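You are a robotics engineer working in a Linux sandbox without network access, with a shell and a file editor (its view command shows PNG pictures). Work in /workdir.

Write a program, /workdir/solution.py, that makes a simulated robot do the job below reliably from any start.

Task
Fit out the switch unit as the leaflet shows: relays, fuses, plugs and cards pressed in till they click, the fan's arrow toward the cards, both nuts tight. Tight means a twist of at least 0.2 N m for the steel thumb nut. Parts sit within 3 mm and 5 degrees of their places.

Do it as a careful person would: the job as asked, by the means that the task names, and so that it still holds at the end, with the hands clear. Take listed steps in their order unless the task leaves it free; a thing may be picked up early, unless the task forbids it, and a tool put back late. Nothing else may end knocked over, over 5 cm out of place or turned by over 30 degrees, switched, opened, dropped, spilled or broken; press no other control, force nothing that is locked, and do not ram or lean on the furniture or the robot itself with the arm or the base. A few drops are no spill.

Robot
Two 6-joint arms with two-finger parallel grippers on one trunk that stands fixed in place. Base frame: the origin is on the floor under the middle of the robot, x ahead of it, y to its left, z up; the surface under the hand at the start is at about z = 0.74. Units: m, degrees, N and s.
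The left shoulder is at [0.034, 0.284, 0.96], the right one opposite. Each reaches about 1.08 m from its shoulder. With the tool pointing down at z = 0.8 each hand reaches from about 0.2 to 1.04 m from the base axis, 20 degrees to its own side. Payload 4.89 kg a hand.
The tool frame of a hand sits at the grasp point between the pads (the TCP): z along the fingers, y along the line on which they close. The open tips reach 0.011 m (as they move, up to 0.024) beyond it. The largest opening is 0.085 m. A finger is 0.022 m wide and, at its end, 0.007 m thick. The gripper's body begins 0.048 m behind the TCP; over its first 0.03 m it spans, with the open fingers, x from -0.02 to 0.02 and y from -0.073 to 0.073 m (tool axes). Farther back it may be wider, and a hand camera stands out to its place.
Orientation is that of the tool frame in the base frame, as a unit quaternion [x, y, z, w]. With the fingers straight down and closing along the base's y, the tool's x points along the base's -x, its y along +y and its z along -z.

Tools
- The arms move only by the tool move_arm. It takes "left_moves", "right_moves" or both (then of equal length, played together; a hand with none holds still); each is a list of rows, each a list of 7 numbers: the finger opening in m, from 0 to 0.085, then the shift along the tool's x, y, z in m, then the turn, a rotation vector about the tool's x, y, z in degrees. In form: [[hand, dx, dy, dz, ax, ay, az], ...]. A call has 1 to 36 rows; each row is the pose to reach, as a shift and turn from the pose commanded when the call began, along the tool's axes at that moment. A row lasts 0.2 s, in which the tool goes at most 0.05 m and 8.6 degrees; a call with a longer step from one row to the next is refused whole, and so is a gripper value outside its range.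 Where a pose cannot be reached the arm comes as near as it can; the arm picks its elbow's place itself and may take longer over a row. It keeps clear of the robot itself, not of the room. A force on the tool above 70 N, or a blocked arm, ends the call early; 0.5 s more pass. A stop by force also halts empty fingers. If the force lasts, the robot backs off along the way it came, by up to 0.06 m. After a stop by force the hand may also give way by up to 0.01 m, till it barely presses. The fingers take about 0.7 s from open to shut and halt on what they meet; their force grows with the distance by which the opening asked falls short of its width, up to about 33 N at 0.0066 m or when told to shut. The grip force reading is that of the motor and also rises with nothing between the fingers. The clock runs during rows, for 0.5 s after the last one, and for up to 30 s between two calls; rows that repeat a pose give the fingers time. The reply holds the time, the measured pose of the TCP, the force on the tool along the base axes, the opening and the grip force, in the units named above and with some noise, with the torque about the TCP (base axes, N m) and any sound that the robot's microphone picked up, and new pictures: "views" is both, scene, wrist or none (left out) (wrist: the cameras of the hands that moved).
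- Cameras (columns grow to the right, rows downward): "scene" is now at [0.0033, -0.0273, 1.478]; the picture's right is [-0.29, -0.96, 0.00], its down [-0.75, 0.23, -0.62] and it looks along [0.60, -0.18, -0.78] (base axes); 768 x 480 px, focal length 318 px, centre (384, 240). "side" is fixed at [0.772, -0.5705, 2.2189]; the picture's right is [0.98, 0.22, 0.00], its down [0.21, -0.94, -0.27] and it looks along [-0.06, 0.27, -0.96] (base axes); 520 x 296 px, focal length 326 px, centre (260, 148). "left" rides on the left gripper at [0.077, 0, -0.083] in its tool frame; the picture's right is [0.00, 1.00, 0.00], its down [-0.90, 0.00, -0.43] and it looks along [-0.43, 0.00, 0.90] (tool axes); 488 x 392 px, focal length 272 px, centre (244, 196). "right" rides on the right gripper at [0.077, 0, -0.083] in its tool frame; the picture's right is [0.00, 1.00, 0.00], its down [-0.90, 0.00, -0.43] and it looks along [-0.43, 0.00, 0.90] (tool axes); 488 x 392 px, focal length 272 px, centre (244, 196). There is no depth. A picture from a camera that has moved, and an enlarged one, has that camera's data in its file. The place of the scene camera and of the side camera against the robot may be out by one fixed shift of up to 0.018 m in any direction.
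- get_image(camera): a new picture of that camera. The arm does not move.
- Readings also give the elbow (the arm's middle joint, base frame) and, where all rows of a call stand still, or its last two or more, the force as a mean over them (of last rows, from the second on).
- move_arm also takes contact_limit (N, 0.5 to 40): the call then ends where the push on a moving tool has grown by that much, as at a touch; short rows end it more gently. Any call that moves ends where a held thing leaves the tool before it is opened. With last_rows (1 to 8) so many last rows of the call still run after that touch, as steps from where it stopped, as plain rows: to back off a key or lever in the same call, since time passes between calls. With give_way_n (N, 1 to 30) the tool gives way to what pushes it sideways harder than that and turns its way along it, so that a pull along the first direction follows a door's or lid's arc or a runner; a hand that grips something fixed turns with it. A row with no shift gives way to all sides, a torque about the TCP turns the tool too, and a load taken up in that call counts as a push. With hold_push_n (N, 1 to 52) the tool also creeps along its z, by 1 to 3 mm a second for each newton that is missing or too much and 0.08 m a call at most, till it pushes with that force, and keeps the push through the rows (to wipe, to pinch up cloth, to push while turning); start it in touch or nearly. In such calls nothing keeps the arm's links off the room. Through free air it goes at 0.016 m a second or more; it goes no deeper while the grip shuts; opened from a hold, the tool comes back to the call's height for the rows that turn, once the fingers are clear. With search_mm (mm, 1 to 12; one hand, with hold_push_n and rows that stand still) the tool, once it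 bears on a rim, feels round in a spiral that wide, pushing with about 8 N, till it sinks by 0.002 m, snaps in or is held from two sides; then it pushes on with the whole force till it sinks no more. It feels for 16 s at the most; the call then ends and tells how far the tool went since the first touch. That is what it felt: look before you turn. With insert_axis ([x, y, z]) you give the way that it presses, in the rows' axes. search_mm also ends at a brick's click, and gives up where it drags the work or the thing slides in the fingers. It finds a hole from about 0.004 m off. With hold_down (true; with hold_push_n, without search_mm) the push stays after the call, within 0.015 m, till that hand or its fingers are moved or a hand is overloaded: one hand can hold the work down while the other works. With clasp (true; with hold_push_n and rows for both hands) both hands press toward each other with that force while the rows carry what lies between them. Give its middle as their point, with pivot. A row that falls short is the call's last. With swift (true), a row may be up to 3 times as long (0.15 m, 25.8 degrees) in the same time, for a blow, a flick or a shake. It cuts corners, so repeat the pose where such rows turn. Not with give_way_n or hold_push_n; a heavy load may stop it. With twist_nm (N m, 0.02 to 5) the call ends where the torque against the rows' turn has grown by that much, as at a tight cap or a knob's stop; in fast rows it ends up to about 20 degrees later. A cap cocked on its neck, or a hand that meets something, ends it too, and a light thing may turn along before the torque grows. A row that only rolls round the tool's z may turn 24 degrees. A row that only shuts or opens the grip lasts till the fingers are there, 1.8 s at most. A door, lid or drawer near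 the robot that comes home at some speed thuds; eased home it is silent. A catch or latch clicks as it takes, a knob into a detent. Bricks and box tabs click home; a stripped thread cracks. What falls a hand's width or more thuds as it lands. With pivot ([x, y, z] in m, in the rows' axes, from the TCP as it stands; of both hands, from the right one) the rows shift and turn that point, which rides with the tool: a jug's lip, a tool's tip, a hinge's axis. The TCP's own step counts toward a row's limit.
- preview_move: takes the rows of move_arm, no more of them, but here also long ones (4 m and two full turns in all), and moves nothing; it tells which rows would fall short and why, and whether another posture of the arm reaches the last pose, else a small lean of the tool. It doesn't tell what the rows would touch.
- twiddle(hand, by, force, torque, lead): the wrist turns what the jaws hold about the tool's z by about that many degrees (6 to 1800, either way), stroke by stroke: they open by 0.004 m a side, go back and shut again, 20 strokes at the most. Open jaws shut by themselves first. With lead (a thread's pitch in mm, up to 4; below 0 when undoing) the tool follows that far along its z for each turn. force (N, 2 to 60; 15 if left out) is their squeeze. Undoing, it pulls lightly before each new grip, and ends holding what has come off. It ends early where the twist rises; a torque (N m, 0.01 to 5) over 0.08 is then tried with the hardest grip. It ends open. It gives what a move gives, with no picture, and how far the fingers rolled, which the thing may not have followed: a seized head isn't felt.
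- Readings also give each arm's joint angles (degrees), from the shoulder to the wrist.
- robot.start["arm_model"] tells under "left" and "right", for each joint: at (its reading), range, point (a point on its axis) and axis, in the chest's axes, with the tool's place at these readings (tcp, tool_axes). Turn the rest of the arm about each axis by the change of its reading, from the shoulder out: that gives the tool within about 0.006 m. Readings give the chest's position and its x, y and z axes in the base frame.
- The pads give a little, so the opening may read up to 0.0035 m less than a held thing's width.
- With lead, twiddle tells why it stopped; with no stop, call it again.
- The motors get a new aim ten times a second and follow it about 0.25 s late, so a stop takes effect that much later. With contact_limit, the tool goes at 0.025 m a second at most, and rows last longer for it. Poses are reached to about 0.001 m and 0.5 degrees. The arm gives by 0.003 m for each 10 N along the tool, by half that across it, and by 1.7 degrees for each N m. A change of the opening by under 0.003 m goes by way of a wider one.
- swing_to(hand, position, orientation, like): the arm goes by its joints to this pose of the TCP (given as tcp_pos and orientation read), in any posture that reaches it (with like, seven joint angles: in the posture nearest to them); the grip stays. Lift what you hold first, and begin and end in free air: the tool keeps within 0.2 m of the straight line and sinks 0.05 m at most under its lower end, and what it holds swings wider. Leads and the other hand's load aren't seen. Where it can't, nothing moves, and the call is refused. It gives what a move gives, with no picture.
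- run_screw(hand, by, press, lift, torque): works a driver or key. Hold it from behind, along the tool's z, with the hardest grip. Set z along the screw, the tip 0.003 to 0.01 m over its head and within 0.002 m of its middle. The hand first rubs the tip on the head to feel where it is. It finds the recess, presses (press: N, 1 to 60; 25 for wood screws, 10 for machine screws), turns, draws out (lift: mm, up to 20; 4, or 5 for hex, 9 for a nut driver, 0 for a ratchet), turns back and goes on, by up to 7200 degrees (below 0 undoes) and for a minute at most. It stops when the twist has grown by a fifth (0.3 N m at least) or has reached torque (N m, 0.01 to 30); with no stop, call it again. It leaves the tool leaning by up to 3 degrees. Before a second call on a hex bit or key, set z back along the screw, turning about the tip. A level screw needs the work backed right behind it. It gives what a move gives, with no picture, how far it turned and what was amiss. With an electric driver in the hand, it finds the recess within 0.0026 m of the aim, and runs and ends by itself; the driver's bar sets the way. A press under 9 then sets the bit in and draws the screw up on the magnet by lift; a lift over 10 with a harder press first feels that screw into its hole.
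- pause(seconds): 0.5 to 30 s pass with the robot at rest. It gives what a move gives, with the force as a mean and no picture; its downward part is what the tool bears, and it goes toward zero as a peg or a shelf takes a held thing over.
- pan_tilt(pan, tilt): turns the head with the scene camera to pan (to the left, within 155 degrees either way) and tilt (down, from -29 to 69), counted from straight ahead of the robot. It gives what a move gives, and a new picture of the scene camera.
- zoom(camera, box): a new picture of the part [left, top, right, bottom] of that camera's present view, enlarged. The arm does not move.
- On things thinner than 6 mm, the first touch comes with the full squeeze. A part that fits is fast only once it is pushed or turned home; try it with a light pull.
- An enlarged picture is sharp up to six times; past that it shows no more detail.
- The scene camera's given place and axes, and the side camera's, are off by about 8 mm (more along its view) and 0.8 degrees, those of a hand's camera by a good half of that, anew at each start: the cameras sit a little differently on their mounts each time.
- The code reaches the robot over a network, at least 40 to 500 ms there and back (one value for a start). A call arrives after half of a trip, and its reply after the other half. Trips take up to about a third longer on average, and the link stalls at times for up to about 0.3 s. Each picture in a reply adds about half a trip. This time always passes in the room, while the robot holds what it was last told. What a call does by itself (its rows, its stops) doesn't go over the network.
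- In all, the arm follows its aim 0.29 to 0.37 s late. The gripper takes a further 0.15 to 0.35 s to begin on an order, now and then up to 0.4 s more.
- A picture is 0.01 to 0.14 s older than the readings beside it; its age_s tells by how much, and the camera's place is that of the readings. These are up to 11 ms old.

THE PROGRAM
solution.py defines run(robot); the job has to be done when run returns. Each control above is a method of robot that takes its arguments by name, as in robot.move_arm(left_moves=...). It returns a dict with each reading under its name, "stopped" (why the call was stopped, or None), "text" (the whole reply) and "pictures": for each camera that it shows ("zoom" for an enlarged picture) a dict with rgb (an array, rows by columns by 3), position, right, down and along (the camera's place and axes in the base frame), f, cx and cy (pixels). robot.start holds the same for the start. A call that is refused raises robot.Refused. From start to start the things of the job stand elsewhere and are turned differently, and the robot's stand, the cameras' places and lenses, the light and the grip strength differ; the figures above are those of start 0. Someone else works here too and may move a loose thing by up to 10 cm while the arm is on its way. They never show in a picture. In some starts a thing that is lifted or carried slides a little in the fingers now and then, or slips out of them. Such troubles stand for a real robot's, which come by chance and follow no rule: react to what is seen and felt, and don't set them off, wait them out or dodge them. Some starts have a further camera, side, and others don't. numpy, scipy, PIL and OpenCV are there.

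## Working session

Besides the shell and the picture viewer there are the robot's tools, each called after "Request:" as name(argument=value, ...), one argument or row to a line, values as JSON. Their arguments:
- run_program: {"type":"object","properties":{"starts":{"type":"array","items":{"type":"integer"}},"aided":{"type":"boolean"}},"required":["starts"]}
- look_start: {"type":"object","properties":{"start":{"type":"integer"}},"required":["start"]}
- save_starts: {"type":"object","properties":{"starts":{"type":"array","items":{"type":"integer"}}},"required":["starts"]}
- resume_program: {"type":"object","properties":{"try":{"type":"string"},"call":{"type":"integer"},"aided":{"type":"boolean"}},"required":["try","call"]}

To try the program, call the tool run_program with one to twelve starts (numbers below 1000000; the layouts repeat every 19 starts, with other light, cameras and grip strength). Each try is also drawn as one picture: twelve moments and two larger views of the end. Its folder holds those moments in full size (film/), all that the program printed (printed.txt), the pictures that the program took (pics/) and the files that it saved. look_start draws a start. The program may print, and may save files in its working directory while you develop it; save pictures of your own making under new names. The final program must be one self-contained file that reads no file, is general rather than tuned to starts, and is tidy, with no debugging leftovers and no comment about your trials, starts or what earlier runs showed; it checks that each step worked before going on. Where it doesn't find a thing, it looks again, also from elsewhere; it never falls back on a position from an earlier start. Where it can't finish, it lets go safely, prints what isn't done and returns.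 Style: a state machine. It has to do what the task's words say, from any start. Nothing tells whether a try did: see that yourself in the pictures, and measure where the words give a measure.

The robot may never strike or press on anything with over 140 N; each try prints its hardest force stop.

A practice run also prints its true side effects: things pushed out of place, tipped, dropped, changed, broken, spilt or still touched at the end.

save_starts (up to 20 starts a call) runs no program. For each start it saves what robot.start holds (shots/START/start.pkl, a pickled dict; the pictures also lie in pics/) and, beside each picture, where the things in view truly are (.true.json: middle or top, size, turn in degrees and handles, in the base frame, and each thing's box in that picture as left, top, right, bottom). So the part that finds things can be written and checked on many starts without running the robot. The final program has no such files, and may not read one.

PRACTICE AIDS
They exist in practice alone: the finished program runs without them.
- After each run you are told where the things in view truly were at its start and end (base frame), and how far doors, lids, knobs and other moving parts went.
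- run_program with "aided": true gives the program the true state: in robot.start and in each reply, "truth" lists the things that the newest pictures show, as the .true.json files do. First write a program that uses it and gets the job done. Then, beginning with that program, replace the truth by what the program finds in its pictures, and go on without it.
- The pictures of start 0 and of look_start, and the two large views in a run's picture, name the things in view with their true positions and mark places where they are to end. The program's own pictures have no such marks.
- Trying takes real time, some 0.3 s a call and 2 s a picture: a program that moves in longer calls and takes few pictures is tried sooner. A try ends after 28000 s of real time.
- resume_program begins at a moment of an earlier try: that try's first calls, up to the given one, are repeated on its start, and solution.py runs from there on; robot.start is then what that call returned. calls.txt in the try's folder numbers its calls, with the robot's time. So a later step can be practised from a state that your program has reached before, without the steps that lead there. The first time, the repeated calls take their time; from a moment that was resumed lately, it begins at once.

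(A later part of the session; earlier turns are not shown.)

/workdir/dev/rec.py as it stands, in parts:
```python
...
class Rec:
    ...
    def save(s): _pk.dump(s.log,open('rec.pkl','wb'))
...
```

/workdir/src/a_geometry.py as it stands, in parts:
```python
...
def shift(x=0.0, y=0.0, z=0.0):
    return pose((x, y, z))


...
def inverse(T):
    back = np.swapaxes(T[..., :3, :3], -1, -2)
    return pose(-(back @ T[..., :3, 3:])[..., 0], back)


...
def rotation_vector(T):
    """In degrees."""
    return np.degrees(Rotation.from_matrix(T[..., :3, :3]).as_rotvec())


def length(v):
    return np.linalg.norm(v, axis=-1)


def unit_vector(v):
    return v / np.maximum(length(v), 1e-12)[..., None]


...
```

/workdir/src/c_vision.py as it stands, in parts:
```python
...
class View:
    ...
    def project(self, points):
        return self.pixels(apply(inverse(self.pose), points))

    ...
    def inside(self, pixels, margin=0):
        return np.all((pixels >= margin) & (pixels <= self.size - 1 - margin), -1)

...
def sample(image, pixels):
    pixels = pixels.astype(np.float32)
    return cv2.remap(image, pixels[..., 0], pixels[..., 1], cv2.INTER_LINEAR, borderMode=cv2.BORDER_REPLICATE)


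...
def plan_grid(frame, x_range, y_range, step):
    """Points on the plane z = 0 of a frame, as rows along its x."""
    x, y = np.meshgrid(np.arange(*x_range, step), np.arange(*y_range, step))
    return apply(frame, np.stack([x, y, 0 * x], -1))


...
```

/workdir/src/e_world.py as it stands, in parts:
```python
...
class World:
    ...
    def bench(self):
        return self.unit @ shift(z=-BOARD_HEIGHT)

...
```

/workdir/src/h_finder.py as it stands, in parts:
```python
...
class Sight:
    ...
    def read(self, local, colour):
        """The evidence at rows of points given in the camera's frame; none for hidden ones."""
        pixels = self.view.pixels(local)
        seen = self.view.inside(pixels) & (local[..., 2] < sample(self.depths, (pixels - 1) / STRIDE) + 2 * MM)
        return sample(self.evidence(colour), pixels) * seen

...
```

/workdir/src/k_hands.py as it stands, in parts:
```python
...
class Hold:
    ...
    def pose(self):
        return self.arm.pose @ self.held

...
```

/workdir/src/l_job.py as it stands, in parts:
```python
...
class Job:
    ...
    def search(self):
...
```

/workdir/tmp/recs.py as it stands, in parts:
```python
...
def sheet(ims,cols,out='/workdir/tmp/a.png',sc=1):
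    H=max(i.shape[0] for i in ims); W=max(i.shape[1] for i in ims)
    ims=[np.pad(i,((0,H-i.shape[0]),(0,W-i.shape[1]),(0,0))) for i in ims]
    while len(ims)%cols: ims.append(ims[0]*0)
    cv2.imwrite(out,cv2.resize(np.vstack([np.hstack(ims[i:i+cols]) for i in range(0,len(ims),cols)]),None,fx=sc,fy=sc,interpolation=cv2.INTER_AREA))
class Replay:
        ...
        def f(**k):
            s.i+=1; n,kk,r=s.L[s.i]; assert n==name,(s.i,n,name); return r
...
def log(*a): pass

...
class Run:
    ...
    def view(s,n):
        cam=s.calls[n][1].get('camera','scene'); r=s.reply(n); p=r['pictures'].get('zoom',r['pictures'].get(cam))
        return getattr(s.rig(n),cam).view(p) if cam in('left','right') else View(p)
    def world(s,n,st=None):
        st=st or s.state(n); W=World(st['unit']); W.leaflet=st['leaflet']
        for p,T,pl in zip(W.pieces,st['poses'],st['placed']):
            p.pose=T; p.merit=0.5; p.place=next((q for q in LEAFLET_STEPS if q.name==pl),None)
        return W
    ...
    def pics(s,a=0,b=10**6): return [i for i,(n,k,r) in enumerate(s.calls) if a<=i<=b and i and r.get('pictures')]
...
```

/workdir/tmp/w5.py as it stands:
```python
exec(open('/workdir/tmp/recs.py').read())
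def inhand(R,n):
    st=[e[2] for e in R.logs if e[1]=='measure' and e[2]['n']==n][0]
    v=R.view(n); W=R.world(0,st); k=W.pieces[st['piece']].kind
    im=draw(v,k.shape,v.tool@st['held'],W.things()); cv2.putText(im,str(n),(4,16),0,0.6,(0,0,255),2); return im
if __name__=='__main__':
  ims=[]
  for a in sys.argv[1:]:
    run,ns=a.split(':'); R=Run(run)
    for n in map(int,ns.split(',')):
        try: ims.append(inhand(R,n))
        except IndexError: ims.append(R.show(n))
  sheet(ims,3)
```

View /workdir/tmp/a.png

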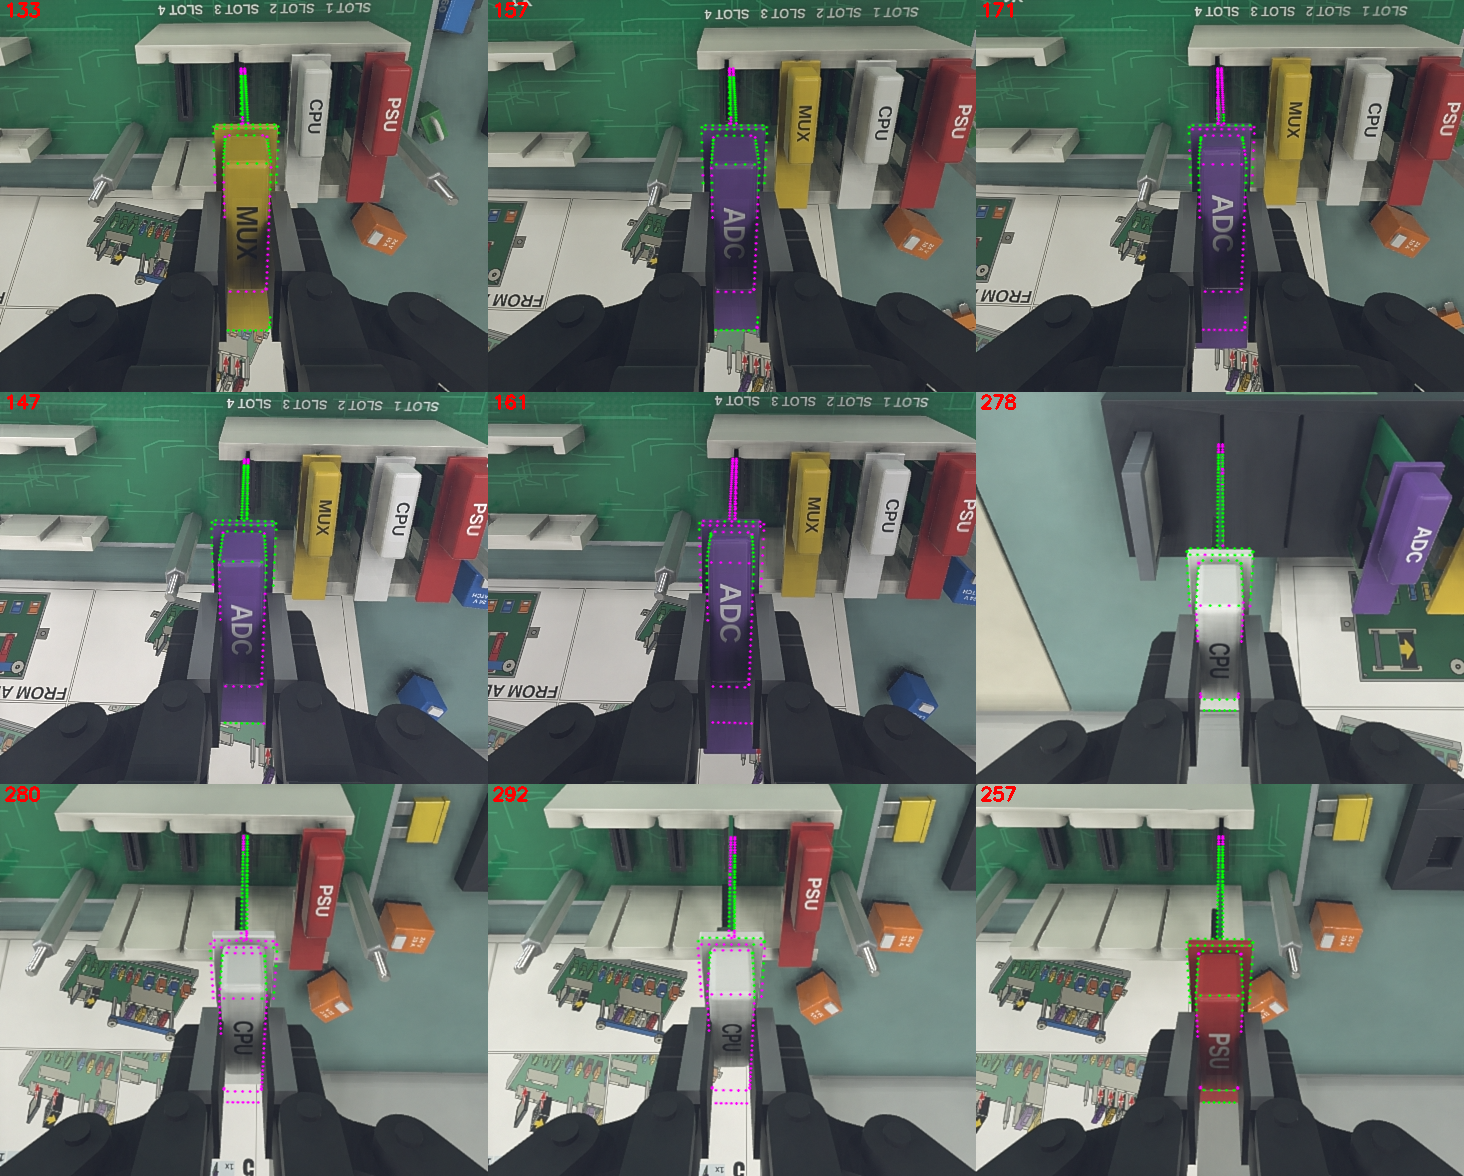

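```bash
cd /workdir && cat > tmp/w6.py <<'EOF'
exec(open('/workdir/tmp/recs.py').read())
def trace(run,a,b,hand):
    R=Run(run); prev=None
    for n in range(a,b+1):
        name,k,r=R.calls[n]
        if 'left_tcp_pos' not in r: continue
        T=pose(r[hand+'_tcp_pos'],Rotation.from_quat(r[hand+'_orientation']).as_matrix())
        if prev is not None and hand+'_moves' in k:
            row=np.array(k[hand+'_moves'][-1]); f=lambda v:np.array2string(v,precision=2,suppress_small=True,floatmode='fixed')
            print(n,len(k[hand+'_moves']),'asked',f(prev[:3,:3]@row[1:4]*1000),f(prev[:3,:3]@row[4:]),'got',f((T-prev)[:3,3]*1000),f(rotation_vector(T@inverse(prev))))
        prev=T
trace('014_start0',156,162,'right'); print(); trace('014_start0',132,138,'right'); print(); trace('014_start8',146,152,'right');print(); trace('014_start8',72,78,'right'); print(); trace('013_start11',69,75,'left')
EOF
export OMP_NUM_THREADS=1 OPENBLAS_NUM_THREADS=1; python3 tmp/w6.py
```

```text
158 2 asked [  0.21  -1.75 -10.42] [-0.06 -0.19  0.36] got [ 0.30 -2.00 -9.90] [-0.12 -0.34  0.46]
159 2 asked [-0.09  0.25 -0.52] [ 0.06  0.15 -0.10] got [ 0.20 -0.10 -0.10] [0.11 0.34 0.11]
160 2 asked [-0.29  0.35 -0.42] [-0.05 -0.20 -0.21] got [-1.50  0.30 -0.30] [-0.11 -0.23 -0.46]
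161 2 asked [ 1.21  0.05 -0.12] [0.05 0.04 0.24] got [ 2.80  0.50 -0.10] [0.00 0.00 0.00]
162 24 asked [  0.00   0.00 -71.43] [-0.00  0.00 -0.00] got [ -0.50   0.00 -13.60] [ 0.00 -0.34  0.00]

134 2 asked [ -2.43  -1.96 -11.67] [-0.20 -0.10  0.08] got [ -2.30  -3.50 -12.10] [0.00 0.00 0.00]
135 2 asked [-0.13  1.54  0.43] [-0.20 -0.10  0.08] got [-0.70  1.30  0.70] [-0.57 -0.34 -0.00]
136 2 asked [ 0.57  0.24 -0.27] [0.37 0.24 0.08] got [1.00 0.20 0.30] [0.57 0.34 0.00]
137 2 asked [-0.43  0.04 -0.57] [-0.20 -0.10  0.08] got [0.40 0.20 0.70] [-0.23  0.12  0.34]
138 25 asked [  0.00   0.00 -72.63] [-0.00  0.00  0.00] got [ -1.40   0.00 -65.20] [0.11 0.00 0.00]

148 2 asked [  2.48   0.64 -12.21] [-0.17 -0.44 -0.16] got [  2.10   0.50 -12.80] [ 0.00 -0.46  0.12]
149 2 asked [0.38 0.14 0.59] [-0.17  0.01 -0.28] got [1.00 0.70 0.70] [ 0.01 -0.00 -0.57]
150 2 asked [-0.62 -0.56 -0.11] [-0.17  0.02  0.30] got [-0.80 -0.60  0.10] [-0.46  0.12  0.57]
151 2 asked [ 0.18  0.04 -0.21] [ 0.29 -0.10 -0.27] got [ 1.00 -0.50 -0.30] [ 0.46 -0.12 -0.57]
152 24 asked [ -0.00   0.00 -71.31] [-0.00  0.00 -0.00] got [  0.00   0.50 -13.70] [-0.00 -0.11  0.12]

74 2 asked [ -1.53  -2.06 -12.70] [0.32 0.02 0.16] got [ -1.00  -2.40 -11.90] [ 0.32  0.00 -0.00]
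75 2 asked [-0.53  0.34 -0.80] [-0.00  0.02  0.16] got [-0.20  0.00 -1.10] [0.00 0.00 0.00]
76 2 asked [-0.33  0.34  0.30] [-0.00  0.02  0.16] got [-0.90  0.10  1.10] [0.08 0.07 0.49]
77 2 asked [ 0.57  0.24 -0.80] [-0.08 -0.05 -0.33] got [ 0.70  0.00 -1.20] [-0.08 -0.07 -0.57]
78 24 asked [  0.00  -0.00 -71.01] [ 0.00 -0.00  0.00] got [  0.20  -1.70 -14.30] [-0.33  0.16  0.08]

71 2 asked [  0.18   1.05 -11.03] [-0.36 -0.27  0.12] got [ -0.30   1.70 -11.10] [-0.69 -0.46 -0.00]
72 2 asked [ 0.48 -0.65  0.07] [0.33 0.19 0.13] got [-0.10 -1.00  0.00] [0.46 0.34 0.35]
73 2 asked [0.58 0.35 0.07] [-0.13 -0.16 -0.22] got [ 1.40  0.80 -0.20] [0.00 0.00 0.00]
74 2 asked [-0.82 -0.45  0.27] [-0.13 -0.16 -0.22] got [-1.40 -0.80  1.10] [-0.11 -0.46 -0.46]
75 6 asked [ -0.00   0.00 -16.64] [-0.00  0.00  0.00] got [ 0.50 -0.30 -9.30] [-0.00 -0.11  0.00]
```

```bash
cd /workdir && cat > tmp/w7.py <<'EOF'
exec(open('/workdir/tmp/recs.py').read())
rows=[]
for run in glob.glob('/workdir/runs/01[34]_*'):
    R=Run(os.path.basename(run))
    for hand in ('left','right'):
        prev=None; pstop=True; chain=0
        for n,(name,k,r) in enumerate(R.calls):
            if 'left_tcp_pos' not in r: continue
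            T=pose(r[hand+'_tcp_pos'],Rotation.from_quat(r[hand+'_orientation']).as_matrix())
            if prev is not None and hand+'_moves' in k:
                free=not r['stopped'] and 'hold_push_n' not in k and length(r[hand+'_force'])<2
                M=np.array(k[hand+'_moves']); row=M[-1]
                if free and not pstop:
                    a=prev[:3,:3]@row[1:4]*1000; g=(T-prev)[:3,3]*1000
                    rows.append((n,len(M),*a,*(g-a),length(row[4:]),'contact_limit' in k,*(rotation_vector(T@inverse(prev))-prev[:3,:3]@row[4:])))
                pstop=not free
            prev=T
A=np.array(rows); d=length(A[:,2:5]); np.save('/workdir/tmp/A.npy',A)
for lo,hi in((0,.01),(.01,.5),(.5,1),(1,2),(2,6),(6,15),(15,60),(60,900)):
  for cl in (0,1):
    s=(d>=lo)&(d<hi)&(A[:,8]<3)&(A[:,9]==cl)
    if s.sum()>3: print(lo,hi,cl,s.sum(),'err sd',A[s,5:8].std(0).round(2),'rot',A[s,10:13].std(0).round(2),'along',(A[s,5:8]*unit_vector(A[s,2:5])).sum(1).mean().round(2))
nx=(np.diff(A[:,0])==1)&(d[1:]<3)&(d[1:]>.01)&(d[:-1]<15)&(d[:-1]>.01)
print('lag corr',[np.corrcoef(A[:-1][nx,5+i],A[1:][nx,5+i])[0,1].round(2) for i in range(3)],nx.sum())
EOF
export OMP_NUM_THREADS=1 OPENBLAS_NUM_THREADS=1; python3 tmp/w7.py
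```

```text
0 0.01 0 116 err sd [0.1  0.1  0.19] rot [0.16 0.18 0.17] along 0.0
0.01 0.5 0 48 err sd [0.43 0.42 0.42] rot [0.21 0.22 0.22] along 0.01
0.5 1 0 176 err sd [0.5  0.52 0.44] rot [0.2  0.2  0.22] along 0.19
1 2 0 136 err sd [0.51 0.5  0.49] rot [0.2  0.19 0.2 ] along 0.24
2 6 0 73 err sd [0.67 0.62 0.68] rot [0.18 0.19 0.17] along 0.46
6 15 0 108 err sd [0.62 0.66 0.61] rot [0.19 0.17 0.2 ] along 0.02
6 15 1 119 err sd [0.57 0.58 0.59] rot [0.2  0.19 0.19] along 0.13
15 60 0 317 err sd [0.85 0.81 3.68] rot [0.13 0.16 0.08] along -1.49
15 60 1 120 err sd [0.89 0.78 0.74] rot [0.18 0.19 0.19] along -0.01
60 900 0 62 err sd [1.66 2.   1.76] rot [0.19 0.18 0.2 ] along 0.02
lag corr [np.float64(-0.26), np.float64(-0.16), np.float64(-0.22)] 289
```

```bash
cd /workdir && grep -H -E 'SLID' runs/014_start*/log.txt | cut -c10-200; echo; grep -H measure runs/014_start*/log.txt | python3 -c "
import sys,re
for l in sys.stdin:
    m=re.search(r'prior E\[(.*?)\]',l); q=float(re.search(r'same q([-0-9.]+)',l)[1])
    if (m and max(abs(float(x)) for x in m[1].split())>2.2) or q<0.4: print(l[9:200].rstrip())
"; grep -h END runs/014_start*/log.txt | tr '\n' ' '
```

```text
start1/log.txt:[97]   measure same q0.31 [ 0.7 -0.0 0.2][ 0.1 -1.1 -0.1] SLID q0.35 [ 0.6 -0.0 1.6][ 0.1 -3.5 -0.1] prior E[-0.1 -0.4 -2.8] tilt 0/0 yaw 90/90
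start1/log.txt:[293]   measure same q0.25 [-0.8 0.2 0.1][ 0.1 -0.4 -0.0] SLID q0.43 [-0.1 -0.1 6.5][ 0.1 0.6 -0.0] prior E[-0.2 -0.5 -5.5] tilt 0/0 yaw -90/-90
start12/log.txt:[218]   measure same q0.39 [0.1 0.4 0.0][-0.1 -1.2 0.2] SLID q0.59 [1.2 0.7 6.7][-0.4 1.5 0.1] prior E?
start12/log.txt:[266]   measure same q0.20 [ 0.1 -0.2 -0.0][ 0.1 0.4 -0.0] SLID q0.29 [ 8.0 -0.7 13.1][-0.3 -9.0 -0.0] prior E?

start0/log.txt:[171]   measure same q0.26 [-0.1 -0.2 0.1][ 0.0 -0.8 -0.0]  prior E?
[203] END t=446.6 cpu=47 mem=281 [387] END t=1006.1 cpu=61 mem=288 [400] END t=1160.9 cpu=68 mem=305 [405] END t=1041.2 cpu=67 mem=298 [531] END t=1313.7 cpu=86 mem=288 [195] END t=706.0 cpu=45 mem=297 [192] END t=707.0 cpu=51 mem=299 [213] END t=661.6 cpu=47 mem=267 [323] END t=610.5 cpu=61 mem=325 [694] END t=1348.1 cpu=130 mem=378 [616] END t=1166.0 cpu=112 mem=364 [195] END t=436.9 cpu=48 mem=308 Traceback (most recent call last):
  File "<string>", line 4, in <module>
    m=re.search(r'prior E\[(.*?)\]',l); q=float(re.search(r'same q([-0-9.]+)',l)[1])
                                                ~~~~~~~~~~~~~~~~~~~~~~~~~~~~~~~~^^^
TypeError: 'NoneType' object is not subscriptable
```

```bash
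cd /workdir && awk '/INSPECT fan/{f=1} f' runs/014_start12/log.txt | cut -c1-150 | grep -v -E 'hover|gripped|stops so far'| head -75; echo ======; awk '/INSPECT left nut/{f=1} f' runs/014_start7/log.txt | cut -c1-150 | grep -v -E 'hover|gripped|None$|found black' | head -50
```

```text
[254] INSPECT fan fan t=560.0 cpu=65 mem=288
[258]   seen fan p0.85 q0.42 off 0 at [213.8 -52.9 30.0] E[0.2 0.4 0.1] tilt 0/0 yaw -15/-15
[258]   plan fan 0.6 right lean 0 w 25+16 skew 0 
[266]   measure same q0.20 [ 0.1 -0.2 -0.0][ 0.1 0.4 -0.0] SLID q0.29 [ 8.0 -0.7 13.1][-0.3 -9.0 -0.0] prior E?
[268]   measure same q0.30 [ 0.0 -0.1 0.1][-0.1 0.0 0.1]  prior E[ 7.2 -0.3 -16.1] tilt 0/6 yaw -90/-90
[272]   lined up [ 0.1 -0.9 37.1][-0.3 0.2 -0.2] F[-15.1, 0.7, 2.6] w 24.9 t=589.7
[273]   lowered [ 0.1 -0.4 36.8][-0.2 0.2 -0.2] F[-1.7, -1.0, -0.5] w 24.9 t=591.0
[274]   searched [ 0.8 -0.9 35.1][ 1.3 1.5 -0.4] F[-0.3, 0.6, 1.0] w 24.9 t=597.1
[275]   lowered [ 0.8 -0.9 35.1][ 1.3 1.4 -0.3] F[-0.7, 0.1, -0.3] w 24.9 t=598.5
[276]   searched [ 0.4 -2.1 27.5][ 3.2 0.7 -0.4] F[0.1, 0.0, 0.7] w 24.9 t=607.5
[277]   lowered [ 0.4 -2.1 27.0][ 3.4 0.8 -0.2] F[-2.0, -0.2, 0.4] w 24.9 t=608.9
[278]   searched [ 0.4 -2.5 17.3][ 4.4 0.5 -0.1] F[-1.1, 0.0, -0.7] w 24.9 t=615.9
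[279]   pressed [ 0.3 -2.5 17.2][4.4 0.5 0.0] F[-1.1, -0.4, 0.0] w 24.9 t=617.9
[282]   measure same q0.30 [ 0.3 -0.1 0.1][-0.1 0.5 0.1]  prior E[ 6.9 -1.2 -15.1] tilt 0/7 yaw -90/-90
[286]   lined up [-0.4 -0.5 36.9][0.2 0.0 0.2] F[-14.5, -1.9, 5.0] w 24.9 t=626.4
[287]   lowered [-0.4 -0.1 36.7][0.2 0.0 0.1] F[-0.2, 0.1, 0.6] w 24.9 t=627.8
[288]   searched [ 1.1 -0.5 35.4][1.4 0.9 0.0] F[-2.0, -1.2, 0.4] w 24.9 t=633.8
[289]   lowered [ 1.1 -0.6 35.3][1.3 1.0 0.1] F[0.1, -0.9, 0.0] w 24.9 t=635.1
[290]   searched [ 2.3 -2.1 32.5][2.2 1.9 1.3] F[-0.3, -0.1, -1.3] w 25.5 t=642.7
[291]   lowered [ 2.3 -2.2 30.0][2.3 1.9 1.2] F[-1.7, -0.5, -1.9] w 25.2 t=644.3
[292]   searched [ 1.5 -3.0 23.1][3.2 0.9 1.1] F[-2.1, -0.8, 0.0] w 25.2 t=653.7
[293]   pressed [ 1.3 -3.0 18.6][3.4 0.9 1.1] F[-2.2, -1.2, 0.4] w 25.2 t=656.4
[294] SETBACK the fan won't go in
[294] RECOVER fan fan t=657.9 cpu=68 mem=288
[299] INSPECT fan fan t=667.8 cpu=68 mem=288
[303]   seen fan p0.80 q0.47 off 0 at [ 46.7 -280.7  29.9] E[0.3 0.3 0.1] tilt 0/0 yaw -61/-61
[303]   plan fan 0.5 right lean 0 w 25+16 skew 0 
[311]   measure same q0.47 [-0.5 0.1 0.3][-0.3 0.3 0.2]  prior E[-0.2 -0.5 0.2] tilt 1/0 yaw -61/-61
[313]   measure same q0.37 [-0.2 -0.0 0.2][-0.1 -0.0 0.1]  prior E[-0.9 -0.0 -0.2] tilt 0/0 yaw -90/-90
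[317]   lined up [-0.1 -0.4 37.0][-0.3 0.2 0.0] F[-0.1, 0.0, -0.6] w 24.7 t=694.8
[318]   lowered [ 0.2 0.0 -0.1][-0.1 0.5 -0.1] F[0.6, 3.9, -0.5] w 24.7 t=698.6
[319]   pressed [ 0.2 0.0 -0.2][-0.1 0.3 -0.1] F[0.6, 0.5, 1.2] w 24.7 t=700.5
[322]   standing n1 [-0.1 0.0 -0.7] a1.1 q0.43 E[ 0.1 -0.1 -0.0] tilt 0/0 yaw -90/-90
[322] INSPECT bar bar t=703.9 cpu=70 mem=288
[326]   seen bar p1.00 q0.74 off 0 at [ 484.9 -147.6  5.0] E[0.5 0.1 0.1] tilt 0/0 yaw 68/68
[326]   plan bar 5.7 right lean 15 w 18+16 skew 0 
[334]   measure same q0.71 [0.1 0.1 0.4][-0.2 -0.0 -0.3]  prior E[ 0.3 -0.5 -0.0] tilt 1/0 yaw 68/68
[336]   measure same q0.60 [-0.1 0.1 0.0][0.0 0.0 0.0]  prior E[0.5 0.6 0.5] tilt 0/0 yaw -90/-90
[340]   lined up [-0.5 0.6 23.3][-0.1 -0.0 -0.0] F[0.3, -0.1, -1.3] w 17.6 t=737.2
[341]   lowered [-0.2 -0.4 0.3][-0.1 -0.0 0.1] F[-0.3, 0.3, 1.0] w 17.6 t=740.4
[342]   pressed [-0.2 -0.4 0.3][ 0.1 -0.0 0.1] F[1.0, 0.9, 0.2] w 17.6 t=742.4
[345]   standing n1 [-0.4 -0.1 2.0] a0.4 q0.65 E[ 0.0 -0.8 -0.0] tilt 0/0 yaw -90/-90
[347]   standing n2 [-0.2 0.1 0.2] a2.8 q0.70 E[ 0.0 -0.8 -0.0] tilt 0/0 yaw -90/-90
[347] INSPECT left nut nut t=748.3 cpu=72 mem=288
[351]   seen nut p0.80 q0.43 off 0 at [201.4 45.5 10.6] 
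[351]   plan nut None
[351] SETBACK no grip reaches the nut
[351] RECOVER left nut nut t=753.1 cpu=73 mem=288
[366]   shown kit tray 0 0.0
[366]   shown orange relay 0 0.0
[366]   shown blue relay 0 0.0
[366]   shown orange relay 0 0.0
[366]   shown blue relay 0 0.0
[366]   shown orange fuse 0 0.0
[366]   shown red fuse 0 0.0
[366]   shown yellow fuse 0 0.0
[366]   shown blue fuse 0 0.0
[366] INSPECT left nut nut t=769.7 cpu=74 mem=288
[370]   seen nut p0.84 q0.42 off 0 at [201.0 46.2 10.6] 
[370]   plan nut None
[370] SETBACK no grip reaches the nut
[370] RECOVER left nut nut t=774.7 cpu=74 mem=288
[383]   shown kit tray 0 0.0
[383]   shown orange relay 0 0.0
[383]   shown blue relay 0 0.0
[383]   shown orange relay 0 0.0
[383]   shown blue relay 0 0.0
[383]   shown orange fuse 0 0.0
[383]   shown red fuse 0 0.0
[383]   shown yellow fuse 0 0.0
[383]   shown blue fuse 0 0.0
[383] INSPECT left nut nut t=789.3 cpu=76 mem=288
[387]   seen nut p0.86 q0.42 off 0 at [200.3 45.9 10.6] 
[387]   plan nut None
[387] SETBACK no grip reaches the nut
======
[196] INSPECT left nut nut t=374.8 cpu=71 mem=313
[200]   seen nut p0.72 q0.44 off 0 at [ 341.2 -194.8  10.6] 
[200]   plan nut 1.9 right lean 0 w 26+16 skew 0 
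[208]   measure same q0.58 [0.2 0.0 0.2][-0.0 -0.0 0.0]  prior 
[211]   measure same q0.52 [-0.1 -0.0 0.1][-0.0 -0.6 -0.1]  prior 
[215]   lined up [-0.6 0.8 11.5][ 0.1 0.1 99.6] F[0.9, -0.2, 0.0] w 26.2 t=412.2
[216]   lowered [-0.5 -0.1 6.3][ 0.1 0.1 99.6] F[0.0, 0.3, 0.4] w 26.0 t=414.2
[218]   spun [ 0.5 -1.2 5.8][ 1.0  0.9 -60.7] F[-3.8, -1.3, 4.2] w 26.0 t=419.1
[219]   spun [-0.5 -0.2 5.4][ -0.4 -0.1 139.5] F[-1.6, 2.1, 1.9] w 26.0 t=422.0
[221]   pulled [-0.1 -0.0 0.0][-0.1 0.2 -0.1] F[-0.8, 1.5, -0.4] w 26.0 t=425.2
[223]   twiddled [-160.8  71.0 116.9] 890.0 t=491.1
[224]   twiddled [-160.6  71.3 114.8] 900.0 t=555.9
[225]   ! twiddle the twist at the wrist rose to the torque asked for
[225]   twiddled [-160.6  71.5 114.7] 99.0 t=582.1
[227]   standing n1 [-0.5 -0.1 -0.4] a1.0 q0.60 
[227] SEARCH right nut nut t=583.9 cpu=73 mem=313
[279] SEARCH right nut nut t=654.0 cpu=78 mem=316
[332]   ! move_arm right hand out of reach, approached as far as the arm can: row 5 (row 5: the arm would meet the robot's body; short by 0.019 m and 
[333]   ! move_arm right hand out of reach, approached as far as the arm can: row 8 (row 8: the arm would meet the robot's body; short by 0.007 m and 
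[361]   shown short plug 4 0.18
[361] SEARCH right nut nut t=772.0 cpu=86 mem=361
[361] SETBACK the nut is nowhere to be seen
[361] RECOVER right nut nut t=772.0 cpu=86 mem=361
[362] SEARCH right nut nut t=778.9 cpu=86 mem=361
[409]   shown long plug 4 0.26
[409]   shown short plug 4 0.18
[409] SEARCH right nut nut t=843.1 cpu=91 mem=361
[486] SEARCH right nut nut t=955.1 cpu=100 mem=362
[486] SETBACK the nut is nowhere to be seen
[486] RECOVER right nut nut t=955.1 cpu=100 mem=362
[487] SEARCH right nut nut t=963.2 cpu=100 mem=362
[534]   shown short plug 4 0.16
[534] SEARCH right nut nut t=1029.3 cpu=104 mem=362
[615] SEARCH right nut nut t=1156.9 cpu=112 mem=364
[615] SETBACK the nut is nowhere to be seen
[615] FINISH right nut nut t=1156.9 cpu=112 mem=364
[616] END t=1166.0 cpu=112 mem=364
```

```bash
cd /workdir && grep -H 'measure same' runs/014_start*/log.txt | python3 -c "
import sys,re
for l in sys.stdin:
    m=re.search(r'prior E\[(.*?)\]',l); q=float(re.search(r'same q([-0-9.]+)',l)[1])
    if (m and max(abs(float(x)) for x in m[1].split())>2.2) or q<0.33: print(re.sub(r'/log.txt:|   measure same| +\[.{10,18}\]\[.{10,18}\]',' ',l[9:200].rstrip()))
"; ls runs/014_start7/film | tail -3
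cat > tmp/w8.py <<'EOF'
exec(open('/workdir/tmp/recs.py').read())
def ortho(R,a,b,xr=(-0.5,0.68),yr=(-0.46,0.335),h=0.012,step=0.001):
    W=R.world(b); g=plan_grid(W.bench@shift(z=h),xr,yr,step); out=np.zeros(g.shape,np.uint8); best=np.full(g.shape[:2],9.0)
    for n in R.pics(a,b):
        if R.calls[n][0]!='get_image' or R.calls[n][1]['camera']=='scene': continue
        v=R.view(n); u=v.project(g); d=g-v.pose[:3,3]; c=length(d)*(length(d)/np.abs(d[...,2]))**2
        ok=v.inside(u,2)&(u[...,1]<235)&(c<best); out[ok]=sample(v.rgb,u)[ok]; best[ok]=c[ok]
    return out[::-1,:,::-1].copy()
if __name__=='__main__':
    sheet([ortho(Run('014_start7'),5,130,(-0.05,0.68)),ortho(Run('014_start6'),5,70,(-0.05,0.68))],2)
EOF
export OMP_NUM_THREADS=1 OPENBLAS_NUM_THREADS=1; python3 tmp/w8.py
```

```text
start0 [171]  q0.26   prior E?
start1 [97]  q0.31  SLID q0.35  prior E[-0.1 -0.4 -2.8] tilt 0/0 yaw 90/90
start1 [135]  q0.37   prior E[-0.2 -0.3 -3.6] tilt 0/2 yaw 90/-90
start1 [293]  q0.25  SLID q0.43  prior E[-0.2 -0.5 -5.5] tilt 0/0 yaw -90/-90
start10 [112]  q0.32   prior E[ 0.2 -0.2 1.0] tilt 0/1 yaw 37/37
start10 [114]  q0.27   prior E[-0.2 -0.6 0.5] tilt 0/2 yaw -90/-90
start11 [114]  q0.30   prior E[-0.4 -0.4 0.8] tilt 0/2 yaw 90/-90
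start11 [306]  q0.32   prior E[-0.9 0.1 0.4] tilt 0/1 yaw -90/-90
start12 [94]  q0.27   prior E[-0.4 0.1 0.1] tilt 0/0 yaw 169/169
start12 [96]  q0.20   prior E[-0.7 0.4 -0.2] tilt 0/2 yaw -90/-90
start12 [242]  q0.61   prior E[ 0.2 -0.0 3.9] tilt 0/0 yaw -86/-86
start12 [244]  q0.52   prior E[0.1 0.0 4.3] tilt 0/1 yaw -90/-90
start12 [266]  q0.20  SLID q0.29  prior E?
start12 [268]  q0.30   prior E[ 7.2 -0.3 -16.1] tilt 0/6 yaw -90/-90
start12 [282]  q0.30   prior E[ 6.9 -1.2 -15.1] tilt 0/7 yaw -90/-90
start2 [94]  q0.32   prior E[-0.6 0.1 0.3] tilt 0/0 yaw -90/-90
start3 [104]  q0.67   prior E[ 8.2 -0.1 -1.7] tilt 0/0 yaw 103/-77
start3 [106]  q0.66   prior E[ 7.9 0.5 -1.7] tilt 0/0 yaw -90/90
start4 [118]  q0.30   prior E[ 0.1 -0.4 1.3] tilt 0/1 yaw -120/-120
start4 [120]  q0.30   prior E[-0.6 -0.2 0.5] tilt 0/2 yaw 90/90
start4 [280]  q0.59   prior E[-2.4 0.4 -5.6] tilt 0/2 yaw -90/-90
start4 [292]  q0.54   prior E[-7.3 1.0 -6.1] tilt 0/10 yaw -90/-90
start8 [161]  q0.22   prior E?
09_898s.png
10_999s.png
11_1166s.png
```

View /workdir/tmp/a.png

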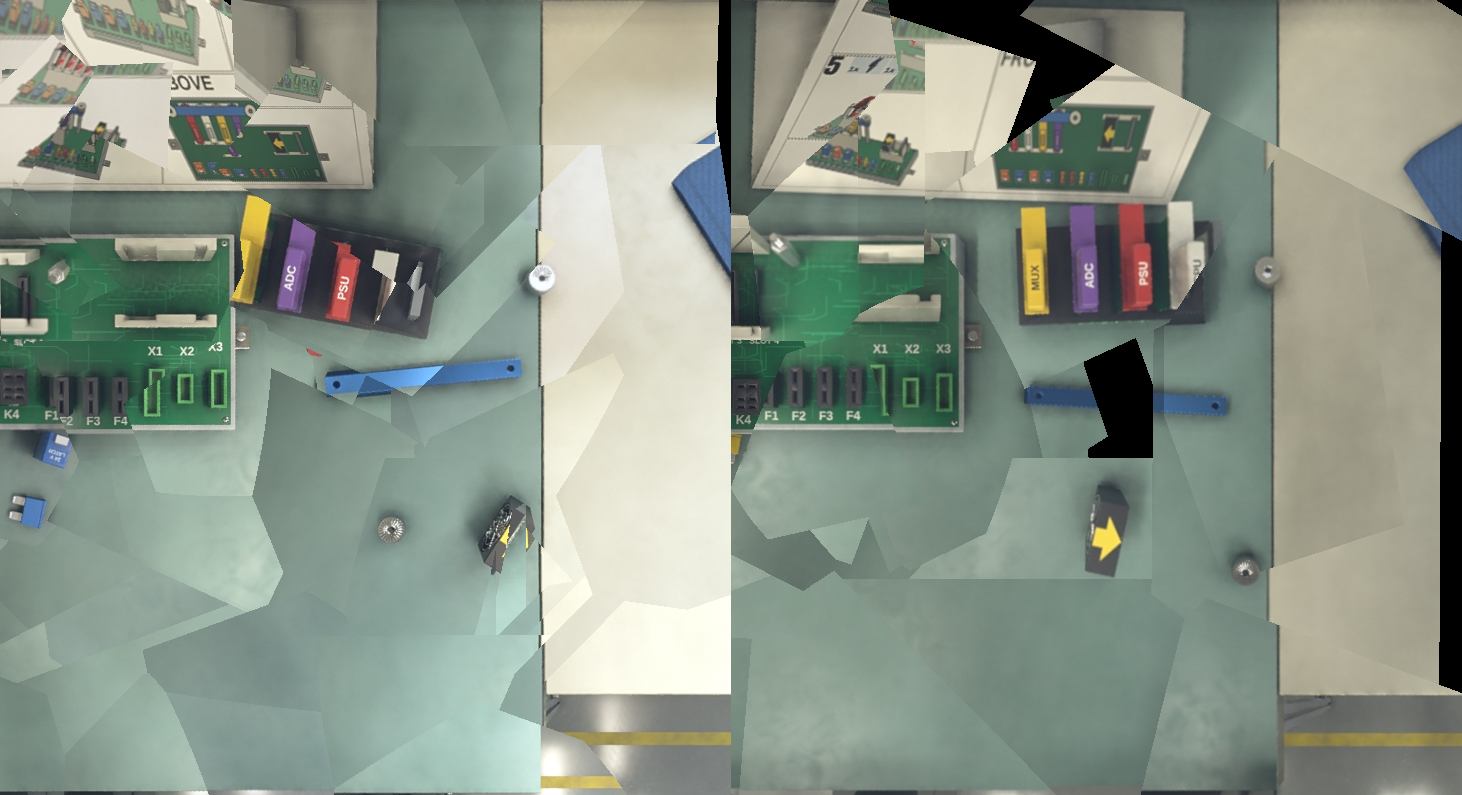

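```bash
cd /workdir && export OMP_NUM_THREADS=1 OPENBLAS_NUM_THREADS=1; awk '/INSPECT bar/{f=1} f' runs/014_start3/log.txt | cut -c1-130 | head -16; python3 tmp/w5.py 014_start12:260,266,268,349,351 014_start3:94,96,98,106 014_start7:198,200,211
```

```text
[92] INSPECT bar bar t=166.6 cpu=41 mem=267
[96]   seen bar p0.99 q0.65 off 0 at [276.7 -60.0  5.0] E[-1.8 8.3 -0.2] tilt 0/0 yaw 103/-77
[96]   plan bar 1.9 right lean 15 w 18+16 skew 0 
[98]   hover q0.67 p0.94 d[-0.2 0.1 0.0]
[102]   gripped w 18.2 F[0.3, 0.7, 1.3] held-plan [ 0.0 0.0 -0.1]
[104]   measure same q0.67 [-0.2 0.1 0.2][ 0.0 -0.0 -0.1]  prior E[ 8.2 -0.1 -1.7] tilt 0/0 yaw 103/-77
[106]   measure same q0.66 [ 0.0 0.0 -0.0][ 0.0 -0.1 0.1]  prior E[ 7.9 0.5 -1.7] tilt 0/0 yaw -90/90
[110]   lined up [ 0.0 -0.1 23.7][ 0.3 -0.0 -0.1] F[-0.7, -0.6, -0.6] w 18.2 t=193.2
[111]   lowered [-0.3 0.1 18.7][ 0.3 -0.0 -0.1] F[0.3, 0.5, 0.0] w 18.2 t=194.8
[112]   searched [ 2.8 -0.3 17.7][ 0.3 0.2 -0.4] F[2.0, 1.2, 6.3] w 18.2 t=212.0
[113]   lowered [ 2.8 -0.1 17.7][ 0.1 0.1 -0.3] F[0.1, 0.3, 1.6] w 18.2 t=213.2
[114]   searched [ 6.9 -0.8 -0.5][0.1 0.2 0.4] F[-0.1, -1.3, -0.4] w 18.2 t=220.8
[115]   pressed [ 6.9 -0.7 -0.5][0.1 0.2 0.4] F[0.9, -0.2, 1.1] w 18.2 t=222.6
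[118]   standing n1 [-0.6 -0.0 1.6] a0.9 q0.71 E[ 1.1 -1.0 -0.3] tilt 0/0 yaw -90/90
[120]   standing n2 [-0.4 0.7 0.0] a3.3 q0.77 E[ 1.1 -1.0 -0.3] tilt 0/0 yaw -90/90
[120] INSPECT left nut nut t=227.3 cpu=43 mem=267
```

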